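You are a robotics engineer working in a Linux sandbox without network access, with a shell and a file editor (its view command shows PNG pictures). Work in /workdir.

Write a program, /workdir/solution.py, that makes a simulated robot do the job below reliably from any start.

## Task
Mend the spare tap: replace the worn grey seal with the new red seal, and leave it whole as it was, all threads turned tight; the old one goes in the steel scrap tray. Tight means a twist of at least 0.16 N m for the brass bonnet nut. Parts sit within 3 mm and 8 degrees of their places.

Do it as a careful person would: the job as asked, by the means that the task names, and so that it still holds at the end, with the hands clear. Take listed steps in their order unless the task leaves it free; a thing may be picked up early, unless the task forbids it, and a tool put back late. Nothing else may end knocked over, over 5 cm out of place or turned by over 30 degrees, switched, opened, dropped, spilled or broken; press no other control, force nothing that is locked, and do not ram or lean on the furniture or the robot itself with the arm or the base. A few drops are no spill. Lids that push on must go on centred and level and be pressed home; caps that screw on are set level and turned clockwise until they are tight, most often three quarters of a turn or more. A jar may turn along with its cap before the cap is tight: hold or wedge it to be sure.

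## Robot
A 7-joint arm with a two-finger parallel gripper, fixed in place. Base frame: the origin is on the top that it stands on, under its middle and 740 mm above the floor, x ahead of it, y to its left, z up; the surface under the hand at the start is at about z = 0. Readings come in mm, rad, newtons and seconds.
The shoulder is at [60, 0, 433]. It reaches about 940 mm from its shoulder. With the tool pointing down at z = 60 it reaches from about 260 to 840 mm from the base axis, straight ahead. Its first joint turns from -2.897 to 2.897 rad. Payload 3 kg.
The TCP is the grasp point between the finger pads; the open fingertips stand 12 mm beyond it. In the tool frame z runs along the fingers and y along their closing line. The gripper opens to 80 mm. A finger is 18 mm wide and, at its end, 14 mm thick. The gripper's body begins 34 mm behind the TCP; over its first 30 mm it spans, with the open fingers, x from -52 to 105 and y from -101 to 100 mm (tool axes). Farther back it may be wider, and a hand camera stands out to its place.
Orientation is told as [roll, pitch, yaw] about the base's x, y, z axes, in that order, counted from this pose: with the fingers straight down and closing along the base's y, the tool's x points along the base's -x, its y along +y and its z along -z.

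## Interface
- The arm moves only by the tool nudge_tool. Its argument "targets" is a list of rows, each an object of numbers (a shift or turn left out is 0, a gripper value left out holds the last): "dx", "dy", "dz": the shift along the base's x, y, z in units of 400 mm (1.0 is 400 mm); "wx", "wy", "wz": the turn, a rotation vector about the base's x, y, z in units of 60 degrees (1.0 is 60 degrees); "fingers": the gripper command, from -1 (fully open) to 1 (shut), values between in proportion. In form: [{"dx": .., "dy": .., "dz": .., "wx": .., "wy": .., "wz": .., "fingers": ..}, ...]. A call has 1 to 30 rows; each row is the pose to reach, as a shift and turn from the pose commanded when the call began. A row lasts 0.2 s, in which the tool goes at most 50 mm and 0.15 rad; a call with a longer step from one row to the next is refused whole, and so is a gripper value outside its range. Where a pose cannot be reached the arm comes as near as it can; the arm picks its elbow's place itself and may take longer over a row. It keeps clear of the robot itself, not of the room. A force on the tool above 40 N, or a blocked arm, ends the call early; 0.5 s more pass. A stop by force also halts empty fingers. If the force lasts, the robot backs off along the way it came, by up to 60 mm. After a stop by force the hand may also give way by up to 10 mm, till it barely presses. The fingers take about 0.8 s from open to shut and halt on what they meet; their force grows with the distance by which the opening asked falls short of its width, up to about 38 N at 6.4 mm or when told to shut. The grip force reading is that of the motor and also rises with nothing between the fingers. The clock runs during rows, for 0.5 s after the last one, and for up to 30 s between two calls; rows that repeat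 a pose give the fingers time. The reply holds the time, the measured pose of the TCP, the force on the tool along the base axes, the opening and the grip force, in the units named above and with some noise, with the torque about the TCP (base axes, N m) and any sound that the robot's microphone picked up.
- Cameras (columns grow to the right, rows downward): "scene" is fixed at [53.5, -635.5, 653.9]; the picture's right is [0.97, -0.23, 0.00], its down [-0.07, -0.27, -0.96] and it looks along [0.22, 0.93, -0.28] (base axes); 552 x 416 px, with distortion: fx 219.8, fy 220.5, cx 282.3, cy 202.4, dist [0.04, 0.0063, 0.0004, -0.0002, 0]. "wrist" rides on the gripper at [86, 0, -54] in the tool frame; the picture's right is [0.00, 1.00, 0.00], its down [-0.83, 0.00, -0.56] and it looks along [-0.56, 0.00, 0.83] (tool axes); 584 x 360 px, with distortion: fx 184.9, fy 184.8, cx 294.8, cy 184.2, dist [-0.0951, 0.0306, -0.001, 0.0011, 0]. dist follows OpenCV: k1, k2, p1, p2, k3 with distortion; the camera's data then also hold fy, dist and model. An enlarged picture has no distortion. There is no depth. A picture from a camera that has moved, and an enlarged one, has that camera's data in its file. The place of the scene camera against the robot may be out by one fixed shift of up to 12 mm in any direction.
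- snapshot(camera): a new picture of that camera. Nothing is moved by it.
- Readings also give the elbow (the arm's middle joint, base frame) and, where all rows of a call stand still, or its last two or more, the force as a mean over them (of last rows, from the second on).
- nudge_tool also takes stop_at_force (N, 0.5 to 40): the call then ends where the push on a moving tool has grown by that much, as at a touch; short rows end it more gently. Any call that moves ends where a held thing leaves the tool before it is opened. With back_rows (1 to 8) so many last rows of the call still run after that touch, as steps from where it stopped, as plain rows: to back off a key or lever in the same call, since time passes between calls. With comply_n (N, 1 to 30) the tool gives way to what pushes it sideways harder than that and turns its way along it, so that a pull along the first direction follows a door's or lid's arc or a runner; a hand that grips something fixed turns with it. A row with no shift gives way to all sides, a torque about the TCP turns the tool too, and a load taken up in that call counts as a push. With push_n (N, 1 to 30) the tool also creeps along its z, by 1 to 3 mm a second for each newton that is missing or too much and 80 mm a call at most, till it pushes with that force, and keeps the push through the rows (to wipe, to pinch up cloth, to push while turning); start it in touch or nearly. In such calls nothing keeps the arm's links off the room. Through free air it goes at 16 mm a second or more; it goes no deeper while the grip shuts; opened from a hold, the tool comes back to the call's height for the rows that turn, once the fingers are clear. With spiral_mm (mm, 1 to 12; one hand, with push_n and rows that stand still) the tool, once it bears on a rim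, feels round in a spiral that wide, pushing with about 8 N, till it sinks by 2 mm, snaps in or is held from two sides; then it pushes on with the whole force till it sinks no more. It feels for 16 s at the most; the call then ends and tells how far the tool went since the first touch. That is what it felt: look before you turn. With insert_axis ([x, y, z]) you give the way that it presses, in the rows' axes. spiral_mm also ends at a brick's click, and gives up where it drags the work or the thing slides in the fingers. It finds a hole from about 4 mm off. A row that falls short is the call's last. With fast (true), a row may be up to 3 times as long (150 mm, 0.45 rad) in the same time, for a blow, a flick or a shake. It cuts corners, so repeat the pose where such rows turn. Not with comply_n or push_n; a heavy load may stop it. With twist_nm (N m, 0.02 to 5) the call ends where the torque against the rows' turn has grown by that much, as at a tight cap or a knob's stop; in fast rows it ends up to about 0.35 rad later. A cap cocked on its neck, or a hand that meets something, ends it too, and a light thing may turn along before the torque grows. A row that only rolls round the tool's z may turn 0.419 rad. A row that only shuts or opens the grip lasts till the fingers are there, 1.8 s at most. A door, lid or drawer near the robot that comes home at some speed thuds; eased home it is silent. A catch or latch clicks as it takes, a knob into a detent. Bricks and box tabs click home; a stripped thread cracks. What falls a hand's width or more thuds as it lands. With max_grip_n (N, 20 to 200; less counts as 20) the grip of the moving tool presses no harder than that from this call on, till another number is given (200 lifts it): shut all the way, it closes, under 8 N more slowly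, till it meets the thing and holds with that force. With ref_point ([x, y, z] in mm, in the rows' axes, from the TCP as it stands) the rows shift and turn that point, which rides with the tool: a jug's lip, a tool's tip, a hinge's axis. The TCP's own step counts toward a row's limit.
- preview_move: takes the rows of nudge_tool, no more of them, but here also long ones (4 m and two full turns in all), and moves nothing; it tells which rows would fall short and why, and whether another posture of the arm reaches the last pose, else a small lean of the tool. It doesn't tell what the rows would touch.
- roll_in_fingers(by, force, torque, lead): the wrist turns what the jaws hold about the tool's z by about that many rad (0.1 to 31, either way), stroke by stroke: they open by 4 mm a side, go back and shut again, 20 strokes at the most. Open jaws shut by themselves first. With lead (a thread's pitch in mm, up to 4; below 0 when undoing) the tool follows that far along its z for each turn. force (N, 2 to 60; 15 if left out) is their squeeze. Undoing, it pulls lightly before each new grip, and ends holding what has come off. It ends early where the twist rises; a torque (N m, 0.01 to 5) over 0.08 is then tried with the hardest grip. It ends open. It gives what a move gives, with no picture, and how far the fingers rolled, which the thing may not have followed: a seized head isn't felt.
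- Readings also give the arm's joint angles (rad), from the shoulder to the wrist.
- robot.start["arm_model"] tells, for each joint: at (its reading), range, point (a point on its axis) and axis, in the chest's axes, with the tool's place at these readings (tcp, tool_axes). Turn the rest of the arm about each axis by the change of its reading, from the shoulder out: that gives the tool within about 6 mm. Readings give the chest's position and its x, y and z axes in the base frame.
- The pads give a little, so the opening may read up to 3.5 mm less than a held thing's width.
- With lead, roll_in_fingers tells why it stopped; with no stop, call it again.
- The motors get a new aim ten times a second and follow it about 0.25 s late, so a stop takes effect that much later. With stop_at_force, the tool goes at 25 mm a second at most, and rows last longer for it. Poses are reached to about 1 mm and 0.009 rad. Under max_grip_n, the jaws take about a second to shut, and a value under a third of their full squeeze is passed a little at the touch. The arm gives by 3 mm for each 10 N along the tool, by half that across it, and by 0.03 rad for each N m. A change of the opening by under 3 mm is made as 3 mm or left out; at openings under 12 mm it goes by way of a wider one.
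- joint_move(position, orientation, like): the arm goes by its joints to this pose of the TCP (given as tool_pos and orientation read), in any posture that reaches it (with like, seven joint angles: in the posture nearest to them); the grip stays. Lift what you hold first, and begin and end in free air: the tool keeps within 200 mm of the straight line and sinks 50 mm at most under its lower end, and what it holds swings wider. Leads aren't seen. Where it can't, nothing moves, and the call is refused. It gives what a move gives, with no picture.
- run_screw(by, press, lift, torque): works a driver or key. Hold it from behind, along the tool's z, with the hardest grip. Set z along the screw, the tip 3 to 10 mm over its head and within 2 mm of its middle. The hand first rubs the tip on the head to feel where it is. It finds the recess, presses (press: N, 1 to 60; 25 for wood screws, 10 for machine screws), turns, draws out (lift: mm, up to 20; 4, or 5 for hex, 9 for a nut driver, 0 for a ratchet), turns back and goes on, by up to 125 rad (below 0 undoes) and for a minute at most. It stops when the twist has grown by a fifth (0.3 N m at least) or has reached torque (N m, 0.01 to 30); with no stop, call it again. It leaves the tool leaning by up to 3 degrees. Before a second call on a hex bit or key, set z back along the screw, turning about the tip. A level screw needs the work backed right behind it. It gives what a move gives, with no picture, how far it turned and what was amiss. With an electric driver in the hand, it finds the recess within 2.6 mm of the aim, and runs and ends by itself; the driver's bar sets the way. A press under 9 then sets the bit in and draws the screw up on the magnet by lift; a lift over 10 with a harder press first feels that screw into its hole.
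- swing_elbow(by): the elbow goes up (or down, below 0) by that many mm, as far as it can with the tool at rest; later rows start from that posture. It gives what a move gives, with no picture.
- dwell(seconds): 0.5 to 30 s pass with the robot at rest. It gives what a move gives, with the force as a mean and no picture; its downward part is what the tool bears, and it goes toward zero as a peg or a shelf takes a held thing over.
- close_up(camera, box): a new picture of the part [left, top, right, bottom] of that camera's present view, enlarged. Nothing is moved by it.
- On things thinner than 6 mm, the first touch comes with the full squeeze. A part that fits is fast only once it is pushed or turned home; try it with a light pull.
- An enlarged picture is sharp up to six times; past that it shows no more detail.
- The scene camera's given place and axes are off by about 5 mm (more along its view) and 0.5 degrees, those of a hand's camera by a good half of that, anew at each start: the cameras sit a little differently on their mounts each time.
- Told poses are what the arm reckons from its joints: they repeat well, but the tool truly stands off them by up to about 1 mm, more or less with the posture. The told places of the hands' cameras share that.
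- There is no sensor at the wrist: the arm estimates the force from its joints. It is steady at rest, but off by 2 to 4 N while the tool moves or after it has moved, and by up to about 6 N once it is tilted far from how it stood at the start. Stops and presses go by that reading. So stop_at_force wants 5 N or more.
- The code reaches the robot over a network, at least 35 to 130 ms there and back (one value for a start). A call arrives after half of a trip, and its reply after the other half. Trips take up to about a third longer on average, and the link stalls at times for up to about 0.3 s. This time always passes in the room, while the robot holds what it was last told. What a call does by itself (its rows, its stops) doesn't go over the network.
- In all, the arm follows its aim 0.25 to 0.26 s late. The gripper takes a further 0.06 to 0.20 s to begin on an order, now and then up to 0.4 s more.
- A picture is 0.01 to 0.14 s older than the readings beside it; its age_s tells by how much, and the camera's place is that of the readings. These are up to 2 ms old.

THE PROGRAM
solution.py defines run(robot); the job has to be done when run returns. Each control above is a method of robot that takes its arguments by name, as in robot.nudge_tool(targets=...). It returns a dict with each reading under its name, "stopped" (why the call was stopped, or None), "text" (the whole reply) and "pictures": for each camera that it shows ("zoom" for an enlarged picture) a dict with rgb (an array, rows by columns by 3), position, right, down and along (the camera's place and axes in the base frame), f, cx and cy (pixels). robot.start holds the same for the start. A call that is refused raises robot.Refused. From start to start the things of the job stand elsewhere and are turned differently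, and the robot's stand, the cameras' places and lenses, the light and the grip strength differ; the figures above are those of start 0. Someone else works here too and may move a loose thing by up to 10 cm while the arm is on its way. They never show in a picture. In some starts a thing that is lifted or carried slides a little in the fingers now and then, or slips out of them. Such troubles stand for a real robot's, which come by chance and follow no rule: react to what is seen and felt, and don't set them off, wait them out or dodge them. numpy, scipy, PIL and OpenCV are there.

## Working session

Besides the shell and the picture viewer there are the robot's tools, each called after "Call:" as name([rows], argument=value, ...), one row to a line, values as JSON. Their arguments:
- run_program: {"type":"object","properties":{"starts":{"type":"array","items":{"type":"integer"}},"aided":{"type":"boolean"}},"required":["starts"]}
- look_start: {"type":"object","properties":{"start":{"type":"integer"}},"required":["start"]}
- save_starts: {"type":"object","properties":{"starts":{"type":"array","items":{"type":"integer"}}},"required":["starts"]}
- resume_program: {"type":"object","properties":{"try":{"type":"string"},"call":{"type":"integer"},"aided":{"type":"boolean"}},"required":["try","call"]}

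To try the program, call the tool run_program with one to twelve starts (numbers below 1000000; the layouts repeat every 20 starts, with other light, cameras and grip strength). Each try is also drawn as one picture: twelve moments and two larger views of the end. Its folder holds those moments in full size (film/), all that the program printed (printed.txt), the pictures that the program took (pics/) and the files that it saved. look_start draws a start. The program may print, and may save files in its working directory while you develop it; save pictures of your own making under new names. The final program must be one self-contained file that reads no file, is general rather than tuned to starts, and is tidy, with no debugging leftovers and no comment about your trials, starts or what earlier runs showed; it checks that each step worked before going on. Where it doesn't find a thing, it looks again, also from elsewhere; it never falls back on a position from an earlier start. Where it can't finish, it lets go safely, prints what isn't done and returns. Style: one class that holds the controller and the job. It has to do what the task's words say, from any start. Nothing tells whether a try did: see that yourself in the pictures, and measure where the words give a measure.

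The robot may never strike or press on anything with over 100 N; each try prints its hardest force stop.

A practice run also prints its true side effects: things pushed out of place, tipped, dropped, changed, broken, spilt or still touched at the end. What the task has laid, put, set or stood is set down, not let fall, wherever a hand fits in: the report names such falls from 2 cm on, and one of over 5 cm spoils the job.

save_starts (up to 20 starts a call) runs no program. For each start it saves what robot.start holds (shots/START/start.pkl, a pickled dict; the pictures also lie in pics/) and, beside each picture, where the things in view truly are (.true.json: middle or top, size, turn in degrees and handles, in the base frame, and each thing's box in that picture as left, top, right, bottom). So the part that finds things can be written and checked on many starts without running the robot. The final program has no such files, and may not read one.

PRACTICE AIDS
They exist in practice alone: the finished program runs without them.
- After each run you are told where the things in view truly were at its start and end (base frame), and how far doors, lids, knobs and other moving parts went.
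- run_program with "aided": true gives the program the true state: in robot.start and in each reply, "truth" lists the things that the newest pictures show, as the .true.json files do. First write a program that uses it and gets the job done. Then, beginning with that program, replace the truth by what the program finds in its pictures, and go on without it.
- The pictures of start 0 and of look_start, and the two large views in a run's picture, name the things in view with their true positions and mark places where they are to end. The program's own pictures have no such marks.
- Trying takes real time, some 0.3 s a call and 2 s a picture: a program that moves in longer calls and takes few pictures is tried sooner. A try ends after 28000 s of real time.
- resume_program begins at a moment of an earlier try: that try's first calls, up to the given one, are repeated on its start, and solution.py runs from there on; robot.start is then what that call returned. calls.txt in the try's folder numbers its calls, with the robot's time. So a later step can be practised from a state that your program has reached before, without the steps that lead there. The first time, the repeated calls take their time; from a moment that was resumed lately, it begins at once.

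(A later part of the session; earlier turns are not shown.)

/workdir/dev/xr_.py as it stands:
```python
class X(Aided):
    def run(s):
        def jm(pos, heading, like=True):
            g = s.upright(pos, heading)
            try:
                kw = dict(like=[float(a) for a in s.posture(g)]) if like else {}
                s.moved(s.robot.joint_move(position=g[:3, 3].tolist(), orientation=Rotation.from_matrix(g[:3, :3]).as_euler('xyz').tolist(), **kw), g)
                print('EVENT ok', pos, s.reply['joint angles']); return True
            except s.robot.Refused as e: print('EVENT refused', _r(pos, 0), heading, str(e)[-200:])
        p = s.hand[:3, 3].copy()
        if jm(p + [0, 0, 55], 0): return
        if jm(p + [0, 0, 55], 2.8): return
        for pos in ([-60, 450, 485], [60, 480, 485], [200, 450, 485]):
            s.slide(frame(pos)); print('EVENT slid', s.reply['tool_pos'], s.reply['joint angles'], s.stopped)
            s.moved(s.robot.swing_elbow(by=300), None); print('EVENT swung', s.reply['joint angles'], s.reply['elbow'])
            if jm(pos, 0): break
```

```bash
cd /workdir && sed -n 1088,1515p dev/main.py; cat dev/debug.py; cat dev/mk.py dev/rs.sh dev/dr.sh
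```

```text
        else:
            self.places[name] = pose

    def heading_for(self, name):
        """The hand's heading at the tap; the camera is to see the keyed parts from the back."""
        return self.keyed_heading if PARTS[name].keyed else self.heading

    def suits_tap(self, name, turn):
        """Whether a part that is gripped with the hand turned by this much against it can be set on the tap."""
        return not PARTS[name].keyed or (abs(wrap(turn)) < 0.6 and abs(
            self.wrist_swing(self.tap[:3, 3], yaw_of(self.tap) + turn)) < 2.72)

    def grasp_pose(self, name, without=None):
        """The hand's pose for gripping a part where it is now, and the room that it has there."""
        spec, place = PARTS[name], self.places[name]
        if self.on_tap(name):
            return self.upright(apply(place, [0, 0, spec.grasp]), self.heading_for(name)), np.inf
        pitches = [(0, 0), (-0.2, 50), (0.2, 50), (-0.35, 55), (0.35, 55), (0.7, 90)]
        position, any_way = apply(place, [0, 0, spec.grasp]), np.arange(-21, 22) * 0.15
        if not self.stands(name):
            pitches = [(-0.35, 0), (0, 40), (0.35, 45), (0.7, 70)]
            if place[2, 2] > -0.7:
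                position, back = apply(place, [0, 0, spec.waist]), np.arctan2(-place[1, 2], -place[0, 2])
                headings = [(back, 0), (back + np.pi, 80)]
            else:
                position, across = apply(place, [0, 0, spec.waist / 3]), np.arctan2(place[1, 1], place[0, 1])
                headings = [(across + turn, 60 * spec.keyed * abs(np.sin(turn))) for turn in np.arange(24) * np.pi / 12]
            position[2] = max(position[2], self.floor_at(position) + 16.5)
        elif spec.keyed:
            usual = wrap(self.keyed_heading - yaw_of(self.tap))
            headings = [(yaw_of(place) + turn, 10 * abs(turn - usual) + 50 * (not self.suits_tap(name, turn)))
                        for turn in np.r_[np.linspace(-0.5, 0.5, 11), np.pi + np.linspace(-0.5, 0.5, 5)]]
        else:
            usual = self.heading + (name == "shroud") * (yaw_of(place) - yaw_of(self.tap))
            headings = [(usual + turn, 6 * abs(turn)) for turn in any_way]
        _, room, hand = self.roomiest(self.hands(position, headings, pitches), spec.opening, [name, without])
        return hand, room

    def over(self, name, hand):
        """The pose from which the hand sees a part that it would grip at this pose."""
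        top = apply(self.places[name], PARTS[name].corners)[:, 2].max()
        return backed(hand, top + 36 + 26 * (name in ("nut", "shroud") and self.on_tap(name)))

    def make_room(self, name):
        """Moves a neighbour, or else the part itself, as long as the hand has no room to grip it."""
        for _ in range(4):
            if self.grasp_pose(name)[1] > 0:
                return
            neighbours = [other for other in self.places if other not in (name, "old seal") and not self.on_tap(other)
                          and self.grasp_pose(name, other)[1] > 0 and self.grasp_pose(other)[1] > 0]
            if neighbours:
                self.attempt(self.move_aside, neighbours[0])
            else:
                self.sweep(name)
        raise RuntimeError(f"there is no room for the hand at the {name}")

    def sweep(self, name):
        """Pushes a part over the table into the open with the shut fingers."""
        spec, place, stroke = PARTS[name], self.places[name], 70
        corners, middle = apply(place, spec.corners), apply(place, spec.pieces[0].points.mean(0))
        everything, others = self.obstacles(), self.obstacles([name])
        low = cKDTree(others[others[:, 2] <= 100, :2])
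        choices = []
        for way in circle(1, 0, 16):
            end = middle + stroke * way
            gaps = [low.query((corners + length * way)[:, :2])[0].min() for length in np.linspace(0, stroke, 6)]
            distance = self.bearing(end)[1]
            if min(gaps) < min(gaps[0], 12) or self.table_margin(end[None])[0] < 80 or not 280 < distance < 760:
                continue
            behind = middle + way * (((corners - middle) @ way).min() - 22)
            headings = [(np.arctan2(way[1], way[0]) + quarter * np.pi / 2, 0) for quarter in range(4)]
            merit = min(self.openness(end, others), 150) + min(gaps[-1], 40) - 0.3 * max(0, distance - 620)
            for z in np.arange(self.floor_at(middle) + 3, middle[2], 9) + FINGERTIP:
                for cost, hand in self.hands([*behind[:2], z], headings, [(0, 0), (-0.3, 15), (0.3, 15)]):
                    if self.clearance(everything, hand, 0) > 3 and all(
                            self.clearance(others, twisted(hand, length * way), 0) > 3 for length in (25, 50, stroke + 8)):
                        choices.append(((hand, way), merit - cost - z / 3))
        if not choices:
            raise RuntimeError(f"there is no room for the hand at the {name}")
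        hand, way = best_of(choices)[0]
        self.travel(self.over(name, hand), 0)
        self.measure(name)
        if norm(self.places[name][:2, 3] - place[:2, 3]) < 4:
            if self.slide(hand, step=5, stop_at_force=10):
                self.slide(twisted(hand, (stroke + 8) * way), step=4, stop_at_force=12)
                self.slide(twisted(self.aim, -8 * way))
            self.back_off(self.over(name, self.aim)[2, 3])
            self.find_again(name, middle + stroke * way)

    def reach_for(self, name):
        """Looks at a part and brings the open fingers round it."""
        spec = PARTS[name]
        for _ in range(5):
            self.make_room(name)
            hand = self.grasp_pose(name)[0]
            self.travel(self.over(name, hand), spec.opening)
            if not (name == "handle" and self.on_tap(name)):
                self.measure(name)
            seen_from, hand = hand, self.grasp_pose(name)[0]
            if norm(seen_from[:3, 3] - hand[:3, 3]) < 5 and norm(turn_between(seen_from, hand)) < 0.35:
                break
        self.go(self.over(name, hand))
        if name.endswith("seal") and self.stands(name):
            self.lower(hand, beyond=4)
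            blocked = self.hand[2, 3] > hand[2, 3] + 4
            self.slide(raised(hand, self.hand[2, 3] + 1.3 - hand[2, 3]))
        else:
            self.slide(hand, step=5, stop_at_force=10)
            blocked = self.hand[2, 3] > hand[2, 3] + 3
        if blocked:
            raise LookupError(f"the fingers met something over the {name}")

    def close_on(self, name):
        spec = PARTS[name]
        self.fingers(spec.squeeze)
        if self.reply["width"] < 2 * spec.radius - 9:
            raise LookupError(f"the fingers missed the {name}")
        self.held, self.grip = name, inv(self.hand) @ self.places.pop(name)

    def pick(self, name):
        """Takes a part from the tap or the table and checks how it sits in the hand."""
        if self.held == name:
            return
        self.reach_for(name)
        from_tap = self.on_tap(name)
        if name == "nut" and not self.nut_undone:
            self.unscrew()
        else:
            self.close_on(name)
        if from_tap:
            self.lift_off(name)
        else:
            self.back_off(self.aim[2, 3] + 14)
        self.look_in_hand()

    def lift_off(self, name):
        goal = raised(self.aim, 20)
        if not any(self.slide(goal, step=2) for _ in range(3)):
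            raise RuntimeError(f"the {name} does not come off")
        self.go(raised(self.aim, max(0, self.tap_top() + 12 - self.underside())), step=12)

    def fetch(self, name):
        """Picks a part up; a toppled or awkwardly gripped one is set down better and taken anew."""
        for _ in range(8):
            self.pick(name)
            if tilt_of(self.grip) < 0.12 and self.suits_tap(name, -yaw_of(self.grip)):
                return
            self.set_down(name)
        raise RuntimeError(f"the {name} could not be stood up")

    def unscrew(self):
        for _ in range(10):
            if "come off" in self.roll(-2 * np.pi):
                self.nut_undone = True
                self.places["nut"] = frame([*self.tap[:2, 3], self.hand[2, 3] - PARTS["nut"].grasp], yaw_of(self.hand))
                self.close_on("nut")
                self.rise(6)
                self.turn_back()
                return
            self.turn_back()
        raise RuntimeError("the nut does not come undone")

    def tap_top(self):
        return max([111] + [place[2, 3] + PARTS[name].height for name, place in self.places.items()
                            if self.on_tap(name)])

    def underside(self):
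        """Height of the held part's underside."""
        return (self.hand @ self.grip)[2, 3]

    def carrying_to(self, position, heading, yaw=None):
        """The hand's pose that has the held part upright at a place, and a keyed one at this yaw."""
        level = frame(yaw=heading + yaw_of(self.grip) if yaw is None else yaw)
        if tilt_of(self.grip) < 0.025:
            hand = frame(yaw=yaw_of(level) - yaw_of(self.grip))
        else:
            hand = level @ inv(self.grip)
        hand[:3, 3] = position - hand[:3, :3] @ self.grip[:3, 3]
        return hand

    def release(self):
        """Lets the held part go and draws back to where it can be seen."""
        name, pose = self.held, self.hand @ self.grip
        self.held, self.places[name] = None, frame(pose[:3, 3], yaw_of(pose)) if tilt_of(pose) < 0.2 else pose
        before = np.array(self.reply["wrist_force"])
        for _ in range(4):
            self.fingers(PARTS[name].opening)
            if not self.on_tap(name) or abs((self.reply["wrist_force"] - before) @ self.hand[:3, 1]) < 7:
                break
            self.twist_free(name)
        if self.clings(name):
            raise LookupError(f"the {name} clings to a finger")
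        self.back_off(self.over(name, self.aim)[2, 3])

    def clings(self, name):
        """Whether the shroud has gone along with one of the opening fingers."""
        slack = self.reply["width"] / 2 - PARTS[name].radius
        return name == "shroud" and self.grip is not None and any(self.in_hand(name, side * slack) for side in (-1, 1))

    def twist_free(self, name):
        """Peels a finger off a part on the tap that clings to it."""
        hand = self.upright([*self.tap[:2, 3], self.aim[2, 3]], yaw_of(self.aim))
        way = np.copysign(0.6, self.wrist_swing(hand[:3, 3], yaw_of(hand)))
        self.fingers(2 * PARTS[name].radius + 9)
        self.slide(twisted(hand, turn=(0, 0, way)))
        self.slide(hand)

    def park(self, name):
        """Stands the held part on the table, so that it can be gripped from there for the tap."""
        spec, turn = PARTS[name], yaw_of(self.grip)
        headings = [(self.heading_for(name) + swing, abs(swing)) for swing in np.arange(-3, 3.1, 0.3)]
        hands = [(cost + extra + 20 * spec.keyed * (abs(self.wrist_swing(spot, yaw_of(hand) + turn)) > 2.2), hand)
                 for cost, spot in self.free_spots() for extra, hand in self.hands(spot + [0, 0, spec.grasp], headings)]
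        _, room, hand = self.roomiest(hands, spec.opening, carried=name if tilt_of(self.grip) < 0.12 else None)
        if room < 3:
            raise RuntimeError(f"there is no room to put the {name} down")
        spot = np.r_[hand[:2, 3], 0]
        self.travel(raised(self.carrying_to(spot, yaw_of(hand)), 14))
        self.look_in_hand()
        self.lower(self.carrying_to(spot, yaw_of(hand)), beyond=5)
        self.release()
        self.places[name][2, 3] = 0
        self.measure(name)

    def tumble(self, name):
        """Puts a toppled part down with the hand leaning so far that it stands again, or at least comes to lie better."""
        spec, held = PARTS[name], apply(self.grip, PARTS[name].corners)
        slant = np.arctan2(self.grip[0, 2], self.grip[2, 2])
        tipping = np.arctan2(2 * spec.radius, spec.height)
        choices = []
        for pitch in np.arange(-0.35, 1.25, 0.05):
            part_depth, hand_depth = (-apply(frame(pitch=pitch), points)[:, 2].min() for points in (held, HAND_CORNERS))
            drop, tilt = max(0, hand_depth + 3 - part_depth), abs(wrap(slant + pitch))
            cost = min(15 * (tilt / tipping) ** 2, 18 + 30 * (tilt - np.pi / 2) ** 2)
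            choices.append((cost + drop, pitch, part_depth + drop))
        _, pitch, z = min(choices)
        turn = np.pi * (0.8 < wrap(slant + pitch) < 2.4)
        hands = [(cost, frame(spot + [0, 0, z], self.bearing(spot)[0] + turn, pitch)) for cost, spot in self.free_spots()]
        hands = [(cost, hand) for cost, hand in hands
                 if self.posture(hand) and self.posture(raised(hand @ frame((0, 0, 35)), 140 - z))]
        _, room, hand = self.roomiest(hands, 80, carried=name)
        if room < 3:
            raise RuntimeError(f"there is no room to stand the {name} up")
        self.travel(self.upright([*hand[:2, 3], 120], yaw_of(hand)))
        self.go(raised(hand, 120 - z))
        self.go(raised(hand, 12), step=12)
        self.lower(hand, beyond=1)
        self.release()
        self.find_again(name, apply(self.places[name], spec.corners.mean(0)))

    def set_down(self, name):
        (self.park if tilt_of(self.grip) < 0.45 else self.tumble)(name)

    def move_aside(self, name):
        self.pick(name)
        self.set_down(name)

    def take_off(self, name):
        if self.held or self.on_tap(name):
            self.move_aside(name)

    def scrap(self, name):
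        """Takes the old seal off its post and lays it in the tray."""
        if not self.held and self.in_tray(name):
            return
        self.fetch(name)
        for _ in range(4):
            self.travel(self.viewpoint(self.tray[:3, 3]))
            before, self.tray = self.tray, self.spot_tray([self.snapshot()], self.tray[:2, 3], 210)
            if self.tray is None:
                self.find_tray(before[:3, 3])
            elif norm(before[:2, 3] - self.tray[:2, 3]) < 25:
                break
        headings = [(self.heading + turn, abs(turn)) for turn in np.arange(-3.1, 3.2, 0.15)]
        hands = [(cost + 40 * tilt_of(hand) + norm(spot[:2] - self.tray[:2, 3]), hand)
                 for spot in apply(self.tray, lattice([-10, 0, 10], [-5, 0, 5], [4 + FINGERTIP]))
                 for cost, hand in self.hands(spot, headings, [(0, 0), (-0.25, 20), (0.25, 20)])]
        _, room, hand = self.roomiest(hands, PARTS[name].opening, ["tray"])
        if room < 0:
            raise RuntimeError("there is no room for the hand at the tray")
        self.travel(backed(hand, 55))
        self.look_in_hand()
        self.lower(raised(hand, max(0, 4 - (hand @ self.grip)[2, 3])), beyond=6)
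        self.rise(1.5)
        self.release()
        self.places[name] = frame([*self.places[name][:2, 3], 4])
        self.measure(name)
        if not self.in_tray(name):
            raise LookupError("the old seal is not in the tray")

    def in_tray(self, name):
        return (abs(apply(inv(self.tray), self.places[name][:3, 3])) < [45, 35, 15]).all()

    def put_on(self, name):
        """Fetches a part, sets it on the tap and drives it home."""
        spec = PARTS[name]
        self.fetch(name)
        heading, yaw = self.heading_for(name), yaw_of(self.tap) if spec.keyed else None
        hover = np.r_[self.tap[:2, 3], self.tap_top() + 12]
        self.travel(self.carrying_to(hover, heading, yaw))
        self.look_in_hand()
        self.go(self.carrying_to(hover, heading, yaw))
        goal = self.carrying_to(np.r_[self.tap[:2, 3], spec.rest], heading, yaw)
        self.lower(goal, beyond=2 if name == "new seal" else 3)
        if self.underside() > spec.rest + 3.5:
            self.nudge([self.aim] * 3, push_n=7, spiral_mm=3)
        astray = self.underside() > spec.rest + 3.5 or norm(self.hand[:2, 3] - goal[:2, 3]) > 4.5
        if astray or spec.press and not self.push(goal[2, 3], spec.press):
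            self.ease_off()
            self.lift_off(name)
            self.park(name)
            raise LookupError(f"the {name} did not go on")
        self.ease_off()
        if name == "nut":
            self.tighten()
        else:
            self.release()
        if name == "new seal":
            self.press_seal_home()
        self.places[name] = raised(self.tap, spec.seat)
        self.travel(self.over(name, self.grasp_pose(name)[0]))
        self.measure(name)
        if abs(self.places[name][2, 3] - spec.seat) > 2.5 + 1.5 * (name == "new seal"):
            raise LookupError(f"the {name} is not home")
        self.places[name] = raised(self.tap, spec.seat)

    def press_seal_home(self):
        """Pushes the seal down its post with the fingertips; the cartridge gives it the last bit."""
        home = PARTS["new seal"].seat + PARTS["new seal"].height + FINGERTIP - 0.3
        self.measure("new seal")
        if norm(self.places["new seal"][:2, 3] - self.tap[:2, 3]) > 2.5:
            raise LookupError("the new seal sits askew on its post")
        self.fingers(17)
        for _ in range(3):
            self.lower(self.upright([*self.tap[:2, 3], home + 16], self.heading))
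            done = self.push(home, -np.inf)
            self.ease_off()
            self.go(self.upright([*self.tap[:2, 3], 140], self.heading), step=6)
            if done:
                return
        raise LookupError("the new seal jammed on its post")

    def tighten(self):
        self.held = None
        for _ in range(8):
            tight = "torque asked for" in self.roll(2 * np.pi, torque=TIGHT)
            self.turn_back()
            if tight:
                self.go(self.upright([*self.tap[:2, 3], 200], self.heading), step=15)
                return
        raise RuntimeError("the nut does not come tight")

    def in_hand(self, name, shift):
        """Whether a picture shows a part as it was gripped, but for a shift along the closing line."""
        pose = self.hand @ frame((0, shift, 0)) @ self.grip
        found, match = self.fit(self.close_up_of(name, pose), name, pose, (0, 1, 2, 4, 5))
        moved = apply(inv(self.hand), [found[:3, 3], pose[:3, 3]])
        return match > 0.7 and (abs(moved[0] - moved[1]) < [12, 4, 12]).all()

    def lower_by_feel(self):
        """Lowers what the hand holds, however it sits there, till it touches the table."""
        if norm(self.aim[:2, 3] - self.tap[:2, 3]) < 60:
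            spot = min(self.free_spots(), key=lambda entry: entry[0])[1]
            self.travel(self.upright([*spot[:2], self.aim[2, 3] + 30], self.bearing(spot)[0]))
        self.slide(raised(self.aim, -self.aim[2, 3]), step=2.5, stop_at_force=8)

    def recover(self, name):
        """Finds out where a part has got to."""
        spec = PARTS[name]
        if self.held:
            if self.reply["width"] > 2 * spec.radius - 9:
                if self.in_hand(name, 0):
                    return
                self.lower_by_feel()
            self.places[name], self.held = self.hand @ self.grip, None
        last = self.places.get(name, self.hand)
        self.fingers(spec.opening)
        if self.clings(name):
            self.places[name] = self.hand @ self.grip
            self.close_on(name)
            self.put_on(name)
        else:
            self.back_off(self.aim[2, 3] + 40)
            self.find_part(name, last)

    def attempt(self, step, name):
        for count in range(8):
            try:
                if count:
                    self.recover(name)
                return step(name)
            except LookupError as trouble:
                print(f"Trying again: {trouble}.")
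        raise RuntimeError(f"the {name} could not be handled")

    def withdraw(self):
        """Sets down what the hand may still hold and draws it clear."""
        troubles = LookupError, RuntimeError, self.robot.Refused
        with suppress(*troubles):
            self.ease_off()
            if self.held:
                self.set_down(self.held)
        with suppress(*troubles):
            if self.held:
                self.lower_by_feel()
        with suppress(*troubles):
            self.held = None
            self.fingers(self.reply["width"] + 20)
            self.back_off(290)

    def run(self):
        steps = [(self.take_off, name) for name in ("handle", "shroud", "nut", "cartridge")]
        steps += [(self.scrap, "old seal")]
        steps += [(self.put_on, name) for name in ("new seal", "cartridge", "nut", "shroud", "handle")]
        try:
            self.survey()
            while steps:
                self.attempt(*steps[0])
                steps.pop(0)
            print("The tap is mended.")
        except (LookupError, RuntimeError, self.robot.Refused) as trouble:
            print(f"Stopped: {trouble}. Not done:",
                  ", ".join(f"{step.__name__.replace('_', ' ')} the {name}" for step, name in steps))
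        self.withdraw()


def run(robot):
    TapRepair(robot).run()


# ============================ development harness ============================
import sys, io, pickle, traceback, time as _time
TN = {"handle": "black tap handle", "shroud": "black shroud", "nut": "brass bonnet nut", "cartridge": "blue tap cartridge", "old seal": "worn grey seal", "new seal": "new red seal"}
def _r(x, n=1): return np.round(np.asarray(x, float), n).tolist()
class Logged(TapRepair):
    def __init__(s, robot):
        s.truth = {}; s.log = []; s.now = None; s.events = []; s.calls = 0; s.states = {}
        class Spy:
            def __getattr__(_, k):
                if k == 'start' and STATE: return {**robot.start, 'pictures': first['pictures']}
                f = getattr(robot, k)
                if k in ('start', 'Refused'): return f
                def g(**a):
                    s.states[s.calls] = pickle.dumps(s.state()); s.calls += 1
                    r = f(**a); s.note(r); return r
                return g
        first = robot.snapshot(camera='wrist') if STATE else robot.start
        s.note(first)
        super().__init__(Spy())
        if STATE: vars(s).update({k: v for k, v in pickle.loads(STATE).items() if v is not None})
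    def state(s):
        return {k: (dict((a, b.copy()) for a, b in v.items()) if k == 'places' else v) for k, v in vars(s).items() if k not in ('robot', 'log', 'now', 'events', 'calls', 'states', 'reply', 'hand', 'lens', 'truth', 'stopped', 'cur')}
    def stack(s):
        f = sys._getframe(2); o = []
        while f:
            n = f.f_code.co_name
            if n not in ('run', 'attempt', 'moved', 'nudge', 'read', '<genexpr>', '<module>', 'view', 'close_up', 'close_up_of', '<listcomp>', '<lambda>') and hasattr(TapRepair, n) and (not o or o[-1] != n): o.append(n)
            f = f.f_back
        return '/'.join(o[::-1])
    def note(s, reply):
        if reply.get('truth') is not None and reply.get('pictures'):
            s.now = reply['truth']
            for t in reply['truth']: s.truth[t['name']] = t
        return reply
    def moved(s, reply, goal):
        r = reply
        extra = [l.split('; the commanded')[0][:150] for l in r['text'].split('\n') if l.split(':')[0] not in ('stops so far', 'time', 'tool_pos', 'orientation', 'wrist_force', 'torque', 'width', 'grip_force', 'joint angles', 'elbow', 'chest position', 'chest axes', "joints allow a turn about the tool's z of", 'mean force')]
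        q = r['joint angles']
        print(f"#{s.calls} {r['time']:.0f}", s.stack(), r['tool_pos'], 'F', r['wrist_force'], 'w', r['width'], r['grip_force'], 'q', _r([q[2], q[4], q[6]], 2), *extra)
        super().moved(reply, goal)
    def view(s, picture, on_wrist=True):
        v = super().view(picture, on_wrist)
        q = {k: x for k, x in picture.items() if k != 'rgb'}; q['png'] = cv2.imencode('.png', picture['rgb'])[1]
        s.log.append(dict(tag=s.stack(), name=getattr(s, 'cur', None), pic=q, hand=s.hand.copy(), width=s.reply['width'], truth=s.now, q=s.reply['joint angles'], wrist=on_wrist,
                          call=s.calls, state=pickle.loads(pickle.dumps(s.state()))))
        return v
    def true_pose(s, name, fresh=False):
        t = next((t for t in s.now or [] if t['name'] == TN[name]), None) if fresh else s.truth.get(TN[name])
        if t is None: return None, None
        yaw = np.radians(t['yaw'] + 90); c = np.array(t['centre'], float) - frame(yaw=yaw)[:3, :3] @ [{'handle': 31, 'cartridge': -2.3}.get(name, 0), 0, PARTS[name].height / 2]
        if name == 'handle' and t['tilt'] < 20: c[2] += 31 * np.sin(np.radians(t['tilt'])); c[:2] -= 12 * np.sin(np.radians(t['tilt'])) * np.array([np.cos(yaw), np.sin(yaw)])
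        return frame(c, yaw), t
    def report(s, what, name, pose, match):
        T, t = s.true_pose(name, True); D = inv(s.hand) @ pose
        m = f"   {what} {name} match {match:.2f} at {_r(pose[:3, 3])} rel {_r(D[:3, 3])} rot {_r(np.degrees(Rotation.from_matrix(D[:3, :3]).as_euler('ZYX')[:2]))}"
        if T is not None: m += f" | err {_r(D[:3, 3] - (inv(s.hand) @ T)[:3, 3])} yaw {np.degrees(wrap(yaw_of(pose) - yaw_of(T))):.1f} truetilt {t['tilt']}"
        print(m); s.log[-1].setdefault('fits', []).append((name, pose, match))
    def fit(s, view, name, pose, freedom, *a, **k):
        p, m = super().fit(view, name, pose, freedom, *a, **k)
        if not a and not k and len(freedom) < 6: s.report('fit', name, p, m)
        return p, m
    def calibrate(s, sightings):
        super().calibrate(sightings); T, t = s.true_pose('shroud')
        print('   cal', _r(s.mount[:3, 3], 1), 'tap', _r(s.tap[:2, 3]), round(np.degrees(yaw_of(s.tap)), 1), len(sightings), *([] if T is None else ['err', _r((inv(T) @ s.tap)[:2, 3]), round(np.degrees(wrap(yaw_of(s.tap) - yaw_of(T))), 1)]))
    def attempt(s, step, name):
        s.cur = name; print('=====', step.__name__, name)
        def spy(f):
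            def g(n):
                try: return f(n)
                except LookupError as e:
                    print('EVENT', f"#{s.calls} {s.reply['time']:.0f}s", repr(e)[:60].replace('LookupError', ''), 'hand', _r(s.hand[:3, 3], 0), 'w', s.reply['width'], '<-', '/'.join(x.name for x in traceback.extract_tb(e.__traceback__)[1:] if x.name not in ('moved', 'nudge'))); raise
            return g
        return super().attempt(spy(step), name)
    def survey(s):
        super().survey(); T = s.truth; o = ''
        if 'scrap' in T and 'new red seal' in T: o = f"tray err {_r(s.tray[:2, 3] - T['scrap']['top'][:2], 0)} seal err {_r(s.places['new seal'][:2, 3] - T['new red seal']['centre'][:2], 0)}"
        print('   survey tray', _r(s.tray[:2, 3], 0), 'seal', _r(s.places['new seal'][:2, 3], 0), 'leaflet', None if s.leaflet is None else _r(s.leaflet[:2, 3], 0), _r(s.amounts, 2), o)
    def recognise(s, name, spot):
        p = super().recognise(name, spot); T, t = s.true_pose(name, True)
        s.log[-1]['spot'] = spot; s.log[-1]['name'] = name
        print('EVENT recognise', name, _r(spot, 0), round(s.amount, 2), None if p is None else (_r(apply(p, [0, 0, PARTS[name].height / 2]), 0), 'yaw', round(np.degrees(yaw_of(p))) - 90, 'tilt', round(np.degrees(tilt_of(p)))), t and (t['centre'], t['yaw'], t['tilt']))
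        return p
Aided = Logged
X = None
def run(robot):
    out = sys.stdout; sys.stdout = buf = io.StringIO(); t0 = _time.process_time()
    j = (X or (Aided if AIDED else Logged))(robot)
    try: j.run()
    except Exception: print('CRASH', traceback.format_exc()[-700:])
    finally:
        try: j.snapshot()
        except Exception: pass
        sys.stdout = out; text = buf.getvalue(); open('trace.txt', 'w').write(text); pickle.dump(j.log, open('log.pkl', 'wb')); j.states[j.calls] = pickle.dumps(j.state()); pickle.dump(j.states, open('states.pkl', 'wb'))
        for l in text.split('\n'):
            if l.startswith(('EVENT', 'Stopped', 'The tap')): print(l[:260].split('Not done')[0])
        if 'CRASH' in text: print(text[text.index('CRASH'):])
        print('cpu', round(_time.process_time() - t0))
"""mk.py AIDED [xfile [run call|L<index>]] -> solution.py"""
import sys,pickle,os
a=sys.argv[1:]; state=b''
if len(a)>2:
    run='/workdir/runs/'+a[2]
    if a[3][0]=='L': state=pickle.dumps(pickle.load(open(run+'/log.pkl','rb'))[int(a[3][1:])]['state'])
    else: state=pickle.load(open(run+'/states.pkl','rb'))[int(a[3])]
t=open('/workdir/dev/main.py').read()+f'AIDED={a[0]}\nSTATE={state!r}\n'+open('/workdir/dev/debug.py').read()
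if len(a)>1 and a[1]!='-': t+=open('/workdir/dev/'+a[1]).read()
open('/workdir/solution.py','w').write(t); compile(t,'s','exec'); print('built')
#!/bin/bash
# rs.sh RUN CALL "steps python list"
cd /workdir; (echo "STEPS=$3"; cat dev/xr.py) > dev/xr_.py; python3 dev/mk.py 1 xr_.py $1 $2
#!/bin/bash
cd /workdir; (echo "DROPS=$3"; cat dev/xd.py) > dev/xr_.py; python3 dev/mk.py 1 xr_.py $1 $2
```

```bash
cd /workdir && cat dev/xr.py dev/xd.py; awk -F'[# ]' '/^#/{n=$2} n>=168 && n<=200' runs/050_start145/trace.txt | cut -c1-230 | head -60
```

```text
class X(Aided):
    def run(s):
        for step, name in STEPS:
            if step == 'recover': s.cur = name; s.recover(name)
            else: s.attempt(getattr(s, step), name)
        s.withdraw(); print('The tap: steps done')

class X(Aided):
    def drop(s, name, pitch, z, roll=0):
        s.attempt(s.pick, name)
        if isinstance(pitch, tuple):
            s.travel(s.carrying_to(apply(s.tap, [*pitch, s.tap_top() + z]), s.heading_for(name)))
            s.places[name] = s.hand @ s.grip; s.held = None
            s.fingers(80); s.nudge([s.aim] * 5); return
        s.go(twisted(raised(s.aim, z) @ frame(pitch=pitch), turn=s.aim[:3, 0] * roll), step=15)
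        s.places[name] = s.hand @ s.grip; s.held = None
        s.fingers(80); s.rise(60); s.go(s.upright(s.aim[:3, 3], yaw_of(s.aim)))
    def run(s):
        for name, *how in DROPS:
            try:
                s.drop(name, *how); s.cur = name; print('EVENT ---- dropped', name, f'#{s.calls}')
                s.recover(name)
                s.attempt(lambda n: (s.fetch(n), s.park(n)), name)
                t = s.truth[TN[name]]; print('EVENT ---- done', f'#{s.calls}', _r(s.places[name][:3, 3], 0), round(np.degrees(yaw_of(s.places[name]))) - 90, 'true', t['centre'], t['yaw'], t['tilt'])
            except (RuntimeError, LookupError) as e:
                print('EVENT FAILED', f'#{s.calls}', repr(e), '/'.join(x.name for x in traceback.extract_tb(e.__traceback__)[1:])); s.withdraw(); s.places.pop(name, None)
#168 345 recover/find_part/recognise/travel/jump [235.8, -243.5, 350.3] F [1.2, 2.2, 1.0] w 36.0 0.1 q [-0.02, -0.01, -0.38]
#169 346 recover/find_part/recognise/travel/go/slide [236.1, -244.0, 350.1] F [-0.4, 1.2, 0.2] w 36.0 0.0 q [-0.02, -0.01, -0.38]
#170 351 recover/find_part/recognise/travel/go/slide [230.5, -235.9, 155.5] F [-0.9, 0.1, -0.5] w 36.0 0.1 q [-0.04, 0.03, -0.41]
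#171 352 recover/find_part/recognise/travel/go/slide [229.7, -235.5, 140.0] F [-0.1, -0.2, 0.2] w 36.0 0.0 q [-0.02, 0.06, -0.43]
EVENT recognise new seal [188.0, -177.0, 4.0] 1.0 ([188.0, -179.0, 4.0], 'yaw', -91, 'tilt', 0) ([188.0, -179.0, 5.0], 171.0, 0)
#173 354 put_on/fetch/pick/reach_for/travel/jump [195.4, -189.1, 140.2] F [-1.4, -1.5, 0.5] w 36.0 0.1 q [0.03, -0.02, -0.8]
#174 357 put_on/fetch/pick/reach_for/travel/go/slide [195.1, -189.2, 139.9] F [0.6, -0.4, 1.4] w 36.0 0.0 q [-1.2, 1.44, -1.77]
#175 360 put_on/fetch/pick/reach_for/travel/go/slide [189.6, -181.2, 45.1] F [-0.3, 0.7, -0.7] w 36.0 0.0 q [-0.72, 1.97, -2.09]
   fit new seal match 0.99 at [188.0, -179.1, 0.0] rel [1.2, -1.4, -45.1] rot [6.6, -3.4] | err [0.0, -0.1, -0.6] yaw 97.8 truetilt 0
#177 361 put_on/fetch/pick/reach_for/go/slide [190.0, -181.3, 44.7] F [0.2, 0.1, -0.6] w 36.0 0.0 q [-0.72, 1.97, -2.09]
#178 364 put_on/fetch/pick/reach_for/lower/slide [187.9, -179.2, 15.5] F [0.0, -1.0, 1.6] w 36.0 0.0 q [-0.65, 2.07, -2.13]
#179 366 put_on/fetch/pick/reach_for/lower/slide [187.9, -179.4, 15.5] F [0.2, -0.5, 0.9] w 36.0 0.0 q [-0.65, 2.07, -2.13] stopped in row 5: the force on the tool changed by as much as was asked
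#180 366 put_on/fetch/pick/reach_for/slide [187.8, -179.1, 16.3] F [0.2, -1.4, -0.1] w 36.0 0.1 q [-0.65, 2.07, -2.12]
#181 367 put_on/fetch/pick/close_on/fingers [188.0, -178.1, 16.5] F [0.0, -1.4, 0.0] w 25.0 3.5 q [-0.65, 2.07, -2.12]
#182 368 put_on/fetch/pick/back_off/slide [188.9, -179.2, 30.7] F [-1.4, 0.9, -1.5] w 25.2 4.4 q [-0.68, 2.03, -2.1]
   fit new seal match 0.99 at [188.9, -178.6, 14.3] rel [1.0, -0.6, -16.3] rot [7.2, -3.4] | err [0.1, -0.6, -0.2] yaw 96.8 truetilt 0
   fit new seal match 0.99 at [187.0, -178.5, 16.0] rel [-1.0, -0.7, -14.8] rot [7.2, -1.0] | err [-2.0, -0.7, 1.3] yaw 97.0 truetilt 0
#184 369 put_on/travel/back_off/slide [189.8, -181.0, 49.3] F [-0.5, 1.4, -0.4] w 25.2 3.8 q [-0.73, 1.96, -2.07]
#186 371 put_on/travel/jump [190.0, -181.2, 49.0] F [0.0, 0.6, -0.1] w 25.2 3.6 q [-0.38, 1.98, -2.31] out of reach, approached as far as the arm can: row 1
#187 372 put_on/travel/jump/turn_to/slide [189.8, -182.1, 49.1] F [0.3, 0.2, -0.3] w 25.2 3.6 q [-0.38, 1.98, -2.31]
#188 372 put_on/travel/jump/turn_to/go/slide [189.4, -181.4, 49.7] F [0.4, 0.0, 0.0] w 25.2 4.4 q [-0.41, 2.1, -2.42]
#189 375 put_on/travel/go/slide [192.7, -186.1, 148.3] F [-0.1, -0.8, -0.8] w 25.2 3.8 q [0.9, 2.13, -2.74]
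#191 376 put_on/travel/jump [192.5, -185.5, 147.8] F [-0.2, -0.4, -1.2] w 25.2 4.1 q [0.9, 2.13, -2.74] out of reach, approached as far as the arm can: row 1
#192 378 put_on/travel/jump/turn_to/slide [288.7, -257.2, 147.0] F [-0.2, 0.2, -0.5] w 25.2 3.9 q [0.84, 2.24, -2.79]
#193 378 put_on/travel/jump/turn_to/go/slide [288.0, -257.8, 146.6] F [-0.7, 0.2, 0.0] w 25.2 4.0 q [0.8, 2.19, -2.7]
#195 380 put_on/travel/jump [288.6, -257.7, 147.1] F [-0.6, 1.3, 1.5] w 25.2 4.8 q [0.68, 2.33, -2.83] out of reach, approached as far as the arm can: row 1
#196 381 put_on/travel/jump/turn_to/slide [389.6, -303.9, 146.3] F [0.3, 1.0, -2.2] w 25.2 3.7 q [0.24, 2.85, -3.19] out of reach, approached as far as the arm can: row 5 (row 5: joint 5, 6 at its end (1 is at the shoulder); short
#197 382 put_on/travel/jump/turn_to/go/slide [392.2, -305.0, 146.4] F [0.8, 1.0, -1.1] w 25.2 4.4 q [0.25, 2.85, -3.19] out of reach, approached as far as the arm can: row 1 (row 1: joint 5, 6 at its end (1 is at the shoulder); sh
EVENT #197 382s ('the hand was held up on its way') hand [392.0, -305.0, 146.0] w 25.2 <- put_on/travel/jump/turn_to/go
Trying again: the hand was held up on its way.
   fit new seal match 0.99 at [391.3, -305.3, 131.4] rel [-0.9, -0.5, -15.0] rot [9.6, -1.2] | err [-1.5, -1.0, 0.8] yaw 99.1 truetilt 6
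#200 383 put_on/travel/jump [392.1, -304.9, 146.3] F [1.0, 1.0, -1.0] w 25.2 4.0 q [0.25, 2.85, -3.19] out of reach, approached as far as the arm can: row 1
```

```bash
cd /workdir && awk -F'[# ]' '/^#/{n=$2} n>=212 && n<=275' runs/050_start141/trace.txt | cut -c1-210 | head -80
```

```text
#212 419 put_on/fetch/pick/close_on/fingers [334.4, 190.3, 33.9] F [0.2, 0.6, -0.6] w 26.7 34.1 q [-0.03, -0.08, -1.56]
#213 420 put_on/fetch/pick/back_off/slide [334.4, 190.3, 47.9] F [0.0, 0.7, -1.7] w 26.7 34.0 q [-0.02, -0.08, -1.55]
   fit cartridge match 0.96 at [334.4, 190.7, 14.0] rel [0.2, -0.3, -33.9] rot [28.4, 0.3] | err [1.0, -0.1, -0.4] yaw -2.1 truetilt 0
   fit cartridge match 0.96 at [334.4, 190.7, 14.0] rel [0.2, -0.3, -33.9] rot [28.0, 0.3] | err [0.9, -0.1, -0.4] yaw -2.5 truetilt 0
#215 422 put_on/travel/go/slide [334.2, 190.4, 133.6] F [-1.1, 0.8, -1.0] w 0.0 24.4 q [0.03, -0.1, -1.54] stopped in row 8: the held thing left the tool
EVENT #215 422s ('the cartridge slipped') hand [334.0, 190.0, 134.0] w 0.0 <- put_on/travel/go/slide
Trying again: the cartridge slipped.
#216 424 recover/fingers [334.4, 190.5, 133.5] F [-1.2, 1.0, -1.0] w 48.9 0.1 q [0.03, -0.1, -1.54]
#217 425 recover/back_off/slide [334.2, 190.3, 174.2] F [-0.6, -0.2, -1.7] w 48.9 0.1 q [0.13, -0.02, -1.61]
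#218 427 recover/find_part/search_grounds/look_round/travel/go/slide [334.9, 189.6, 350.5] F [-0.5, 1.2, -1.2] w 48.9 0.2 q [0.11, 0.08, -1.68]
#219 428 recover/find_part/search_grounds/look_round/travel/jump [334.3, 191.1, 350.2] F [-0.4, -0.2, -1.0] w 48.9 0.1 q [-0.02, -0.02, -2.34]
#221 433 recover/find_part/search_grounds/look_round/travel/jump [334.2, 190.6, 349.7] F [-0.3, 0.6, -0.6] w 48.9 0.1 q [0.02, 0.01, 0.78]
#223 436 recover/find_part/recognise/travel/jump [319.6, 151.7, 350.3] F [-0.8, 0.9, -0.4] w 48.9 0.0 q [0.01, 0.01, -0.05]
#224 436 recover/find_part/recognise/travel/go/slide [319.0, 151.4, 350.2] F [-0.5, 0.1, -1.2] w 48.9 0.0 q [0.01, 0.0, -0.04]
#225 442 recover/find_part/recognise/travel/go/slide [311.2, 146.4, 156.0] F [-1.5, 0.4, -0.1] w 48.9 0.1 q [0.02, -0.02, -0.03]
#226 443 recover/find_part/recognise/travel/go/slide [310.0, 146.4, 140.4] F [-0.5, -0.6, 0.5] w 48.9 0.2 q [0.0, -0.04, -0.02]
   fit cartridge match 0.95 at [320.5, 152.6, 10.5] rel [18.3, -0.8, -129.2] rot [-94.1, -45.0] | err [30.3, 0.3, 31.5] yaw -44.6 truetilt 90
   fit cartridge match 0.96 at [320.6, 152.6, 10.5] rel [18.3, -0.8, -129.2] rot [-94.1, -45.0] | err [30.3, 0.3, 31.5] yaw -44.6 truetilt 90
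   fit cartridge match 0.95 at [320.5, 152.6, 10.5] rel [18.3, -0.8, -129.2] rot [-94.1, -45.0] | err [30.3, 0.3, 31.6] yaw -44.6 truetilt 90
   fit cartridge match 0.95 at [320.5, 152.6, 10.5] rel [18.3, -0.8, -129.2] rot [-94.1, -45.0] | err [30.3, 0.3, 31.5] yaw -44.6 truetilt 90
   fit cartridge match 0.73 at [290.5, 134.3, 9.2] rel [-16.8, 0.1, -132.1] rot [91.4, -44.9] | err [-4.8, 1.2, 28.7] yaw 135.5 truetilt 90
   fit cartridge match 0.73 at [290.5, 134.3, 9.3] rel [-16.8, 0.1, -132.1] rot [91.4, -44.9] | err [-4.8, 1.2, 28.7] yaw 135.5 truetilt 90
   fit cartridge match 0.73 at [290.5, 134.3, 9.3] rel [-16.8, 0.1, -132.1] rot [91.4, -44.9] | err [-4.8, 1.2, 28.7] yaw 135.5 truetilt 90
   fit cartridge match 0.73 at [290.5, 134.3, 9.3] rel [-16.8, 0.1, -132.1] rot [91.4, -44.9] | err [-4.8, 1.2, 28.7] yaw 135.5 truetilt 90
EVENT recognise cartridge [304.0, 143.0, 15.0] 0.96 ([293.0, 136.0, 10.0], 'yaw', -104, 'tilt', 90) ([292.0, 134.0, 13.0], -59.0, 90)
#228 446 put_on/fetch/pick/reach_for/travel/jump [296.8, 138.1, 140.4] F [0.2, 1.2, -1.3] w 48.9 0.0 q [0.03, -0.02, -0.0]
#229 448 put_on/fetch/pick/reach_for/travel/go/slide [297.1, 138.0, 140.6] F [-1.3, -0.4, 0.3] w 48.9 0.0 q [-0.16, -0.63, 0.43]
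#230 450 put_on/fetch/pick/reach_for/travel/go/slide [296.5, 138.4, 60.6] F [-0.7, -0.1, 0.6] w 48.9 0.1 q [-0.34, -0.54, 0.45]
   fit cartridge match 0.74 at [321.0, 152.8, 10.5] rel [28.5, -0.2, -50.1] rot [-90.3, -44.8] | err [32.2, 0.9, 30.1] yaw -44.9 truetilt 90
#232 451 put_on/fetch/pick/reach_for/go/slide [296.1, 137.9, 63.2] F [-1.4, 0.2, 0.4] w 48.9 0.1 q [-0.34, -0.54, 0.45]
#233 454 put_on/fetch/pick/reach_for/slide [296.4, 137.9, 17.0] F [-0.6, -0.1, 1.3] w 48.9 0.1 q [-0.31, -0.48, 0.45]
#234 456 put_on/fetch/pick/close_on/fingers [296.5, 138.0, 17.0] F [-0.1, 0.5, 0.6] w 26.4 34.1 q [-0.31, -0.48, 0.45]
#235 456 put_on/fetch/pick/back_off/slide [296.0, 138.1, 30.9] F [-1.6, -0.9, -1.9] w 27.6 0.0 q [-0.32, -0.49, 0.44]
   fit cartridge match 0.20 at [317.1, 152.3, 27.2] rel [25.4, 1.0, -3.7] rot [-91.3, -43.9] | err [27.9, 3.1, 46.8] yaw -35.4 truetilt 102
   fit cartridge match 0.94 at [320.2, 152.5, 19.9] rel [28.2, -0.4, -11.0] rot [-102.0, -42.6] | err [30.6, 1.8, 39.5] yaw -35.3 truetilt 102
#237 457 put_on/fetch/set_down/tumble/travel/back_off/slide [295.8, 137.8, 35.0] F [-1.4, -0.8, -1.3] w 26.1 34.3 q [-0.32, -0.5, 0.44]
#238 459 put_on/fetch/set_down/tumble/travel/jump [296.1, 138.2, 35.0] F [-1.4, 0.3, -0.3] w 26.1 34.0 q [0.0, 0.01, -0.03]
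#239 461 put_on/fetch/set_down/tumble/travel/go/slide [296.8, 138.3, 119.9] F [-1.9, 0.4, -1.3] w 26.1 34.6 q [0.01, 0.01, -0.03]
#240 462 put_on/fetch/set_down/tumble/travel/jump [272.5, 248.2, 119.3] F [-1.0, -1.1, 0.0] w 26.1 33.7 q [-0.01, 0.02, -0.02]
#241 464 put_on/fetch/set_down/tumble/travel/jump [200.9, 352.2, 120.1] F [-0.3, -0.7, -0.6] w 26.1 34.2 q [0.01, -0.04, 0.03]
#242 466 put_on/fetch/set_down/tumble/go/slide [201.0, 351.9, 120.0] F [-0.7, 1.5, -1.5] w 26.1 33.9 q [0.03, -0.03, 0.02]
#243 468 put_on/fetch/set_down/tumble/go/slide [199.9, 352.5, 42.6] F [0.8, 0.8, -0.2] w 26.1 34.0 q [0.02, -0.05, 0.04]
#244 470 put_on/fetch/set_down/tumble/lower/slide [200.6, 352.9, 33.4] F [-0.4, -0.7, 0.3] w 26.1 33.6 q [0.01, -0.05, 0.04]
#245 471 put_on/fetch/set_down/tumble/lower/slide [200.3, 352.9, 29.9] F [-0.3, 0.2, 1.2] w 26.1 34.6 q [0.01, -0.06, 0.04]
#246 473 put_on/fetch/set_down/tumble/release/fingers [200.3, 352.9, 30.0] F [-0.2, 0.1, 1.7] w 49.2 0.1 q [0.01, -0.06, 0.04]
#247 474 put_on/fetch/set_down/tumble/release/back_off/slide [203.4, 358.7, 63.5] F [-0.8, 0.4, -1.9] w 49.2 0.1 q [0.01, -0.02, 0.01]
#248 475 put_on/fetch/set_down/tumble/find_again/fingers [203.5, 358.7, 63.3] F [-0.7, 0.2, -2.0] w 80.1 0.1 q [0.01, -0.02, 0.01]
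#249 476 put_on/fetch/set_down/tumble/find_again/recognise/travel/go/slide [209.0, 372.7, 140.2] F [-1.0, 0.0, -0.7] w 80.1 0.0 q [0.02, -0.02, 0.01]
#250 478 put_on/fetch/set_down/tumble/find_again/recognise/travel/jump [198.5, 349.0, 140.4] F [-0.8, 1.3, -0.4] w 80.1 0.1 q [0.0, 0.01, 0.92]
EVENT recognise cartridge [199.0, 349.0, 15.0] 0.92 ([199.0, 345.0, 14.0], 'yaw', -67, 'tilt', 90) ([200.0, 344.0, 13.0], -22.0, 90)
#252 483 put_on/fetch/pick/reach_for/travel/jump [200.6, 348.7, 140.1] F [-2.4, -0.1, -1.5] w 80.1 0.1 q [0.03, -0.04, 0.02]
#253 485 put_on/fetch/pick/reach_for/travel/go/slide [201.0, 349.6, 63.8] F [-1.6, 0.0, 0.5] w 50.1 0.1 q [-0.0, -0.05, 0.04]
   fit cartridge match 1.00 at [210.5, 375.7, 13.8] rel [27.9, 0.6, -49.9] rot [-89.1, -45.2] | err [31.0, 2.0, 33.5] yaw -43.7 truetilt 90
#255 486 put_on/fetch/pick/reach_for/go/slide [200.9, 349.4, 63.6] F [-1.9, 0.3, 0.1] w 50.1 0.1 q [-0.0, -0.06, 0.02]
#256 489 put_on/fetch/pick/reach_for/slide [200.8, 349.1, 16.5] F [-1.3, 0.3, 1.2] w 50.1 0.1 q [-0.01, -0.06, 0.03]
#257 490 put_on/fetch/pick/close_on/fingers [200.8, 349.1, 16.6] F [-1.0, 0.2, 1.2] w 26.4 33.9 q [-0.01, -0.06, 0.03]
#258 491 put_on/fetch/pick/back_off/slide [200.9, 349.0, 30.8] F [-0.9, -1.1, -2.0] w 26.4 33.8 q [-0.01, -0.06, 0.02]
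   fit cartridge match 0.87 at [210.9, 375.0, 28.1] rel [27.9, -0.2, -2.7] rot [-90.1, -45.1] | err [30.2, 1.8, 33.7] yaw -43.7 truetilt 90
#260 493 put_on/fetch/set_down/tumble/travel/go/slide [201.2, 349.5, 120.2] F [-0.6, 1.8, -2.3] w 26.4 33.9 q [0.02, -0.06, 0.02]
#261 495 put_on/fetch/set_down/tumble/travel/jump [294.7, 266.3, 120.3] F [-2.0, 1.3, -1.3] w 26.4 33.8 q [0.0, 0.01, -0.02]
#262 496 put_on/fetch/set_down/tumble/travel/jump [350.1, 161.8, 120.2] F [-1.5, 1.6, -0.5] w 26.4 33.6 q [0.0, 0.08, -0.06]
#263 497 put_on/fetch/set_down/tumble/go/slide [350.3, 162.3, 120.4] F [-1.2, -0.4, -1.1] w 26.4 33.5 q [0.0, -0.01, 0.0]
#264 499 put_on/fetch/set_down/tumble/go/slide [350.1, 162.7, 31.1] F [-0.6, -0.5, 1.3] w 26.4 34.0 q [-0.0, -0.01, 0.0]
#265 500 put_on/fetch/set_down/tumble/lower/slide [349.5, 162.5, 22.3] F [-1.0, 0.7, 0.3] w 26.4 34.0 q [-0.0, -0.01, 0.0]
#266 502 put_on/fetch/set_down/tumble/lower/slide [350.2, 163.0, 18.4] F [-1.4, 0.1, -0.9] w 26.4 34.1 q [-0.0, -0.01, 0.0]
#267 503 put_on/fetch/set_down/tumble/release/fingers [350.1, 162.9, 18.3] F [-1.5, 0.0, -0.6] w 49.5 0.0 q [-0.0, -0.01, 0.0]
#268 505 put_on/fetch/set_down/tumble/release/back_off/slide [351.4, 164.3, 63.3] F [-0.9, -0.5, -2.5] w 49.5 0.1 q [0.0, -0.01, 0.0]
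#269 506 put_on/fetch/set_down/tumble/find_again/fingers [352.3, 163.8, 63.2] F [-1.4, 0.6, -1.0] w 79.5 0.0 q [-0.0, -0.01, 0.0]
#270 507 put_on/fetch/set_down/tumble/find_again/recognise/travel/go/slide [354.7, 165.6, 140.4] F [-0.7, 0.3, -2.1] w 79.5 0.0 q [0.01, -0.01, 0.0]
#271 508 put_on/fetch/set_down/tumble/find_again/recognise/travel/jump [350.5, 163.4, 140.6] F [-0.1, 1.1, -1.1] w 79.5 0.0 q [0.01, -0.05, -0.06]
   fit cartridge match 1.00 at [375.2, 176.2, 11.4] rel [28.1, -3.7, -129.0] rot [-95.6, -45.0] | err [31.1, -1.0, 31.2] yaw -44.4 truetilt 90
   fit cartridge match 1.00 at [375.2, 176.2, 11.4] rel [28.1, -3.7, -129.1] rot [-95.6, -45.0] | err [31.2, -1.0, 31.2] yaw -44.4 truetilt 90
   fit cartridge match 1.00 at [375.2, 176.2, 11.4] rel [28.1, -3.7, -129.1] rot [-95.6, -45.0] | err [31.1, -1.0, 31.2] yaw -44.4 truetilt 90
   fit cartridge match 0.74 at [375.3, 175.9, 11.8] rel [28.0, -4.0, -128.7] rot [-97.0, 0.0] | err [31.0, -1.3, 31.5] yaw -91.0 truetilt 90
   fit cartridge match 0.74 at [375.3, 175.9, 11.8] rel [28.0, -4.0, -128.7] rot [-97.1, 0.0] | err [31.0, -1.3, 31.5] yaw -91.0 truetilt 90
   fit cartridge match 0.73 at [375.2, 176.9, 11.2] rel [28.4, -3.1, -129.3] rot [-93.5, 0.0] | err [31.5, -0.5, 31.0] yaw -87.5 truetilt 90
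   fit cartridge match 0.68 at [345.2, 159.3, 9.8] rel [-6.2, -0.4, -130.8] rot [84.9, -45.0] | err [-3.2, 2.3, 29.4] yaw 135.6 truetilt 90
   fit cartridge match 0.67 at [345.2, 159.3, 9.8] rel [-6.2, -0.3, -130.8] rot [84.9, -45.0] | err [-3.2, 2.3, 29.4] yaw 135.6 truetilt 90
EVENT recognise cartridge [351.0, 164.0, 15.0] 1.0 ([347.0, 160.0, 11.0], 'yaw', -105, 'tilt', 90) ([347.0, 158.0, 13.0], -61.0, 90)
#273 511 put_on/fetch/pick/reach_for/travel/jump [350.8, 162.3, 140.3] F [-1.5, 0.8, -0.7] w 79.5 0.0 q [0.0, -0.01, -0.0]
```

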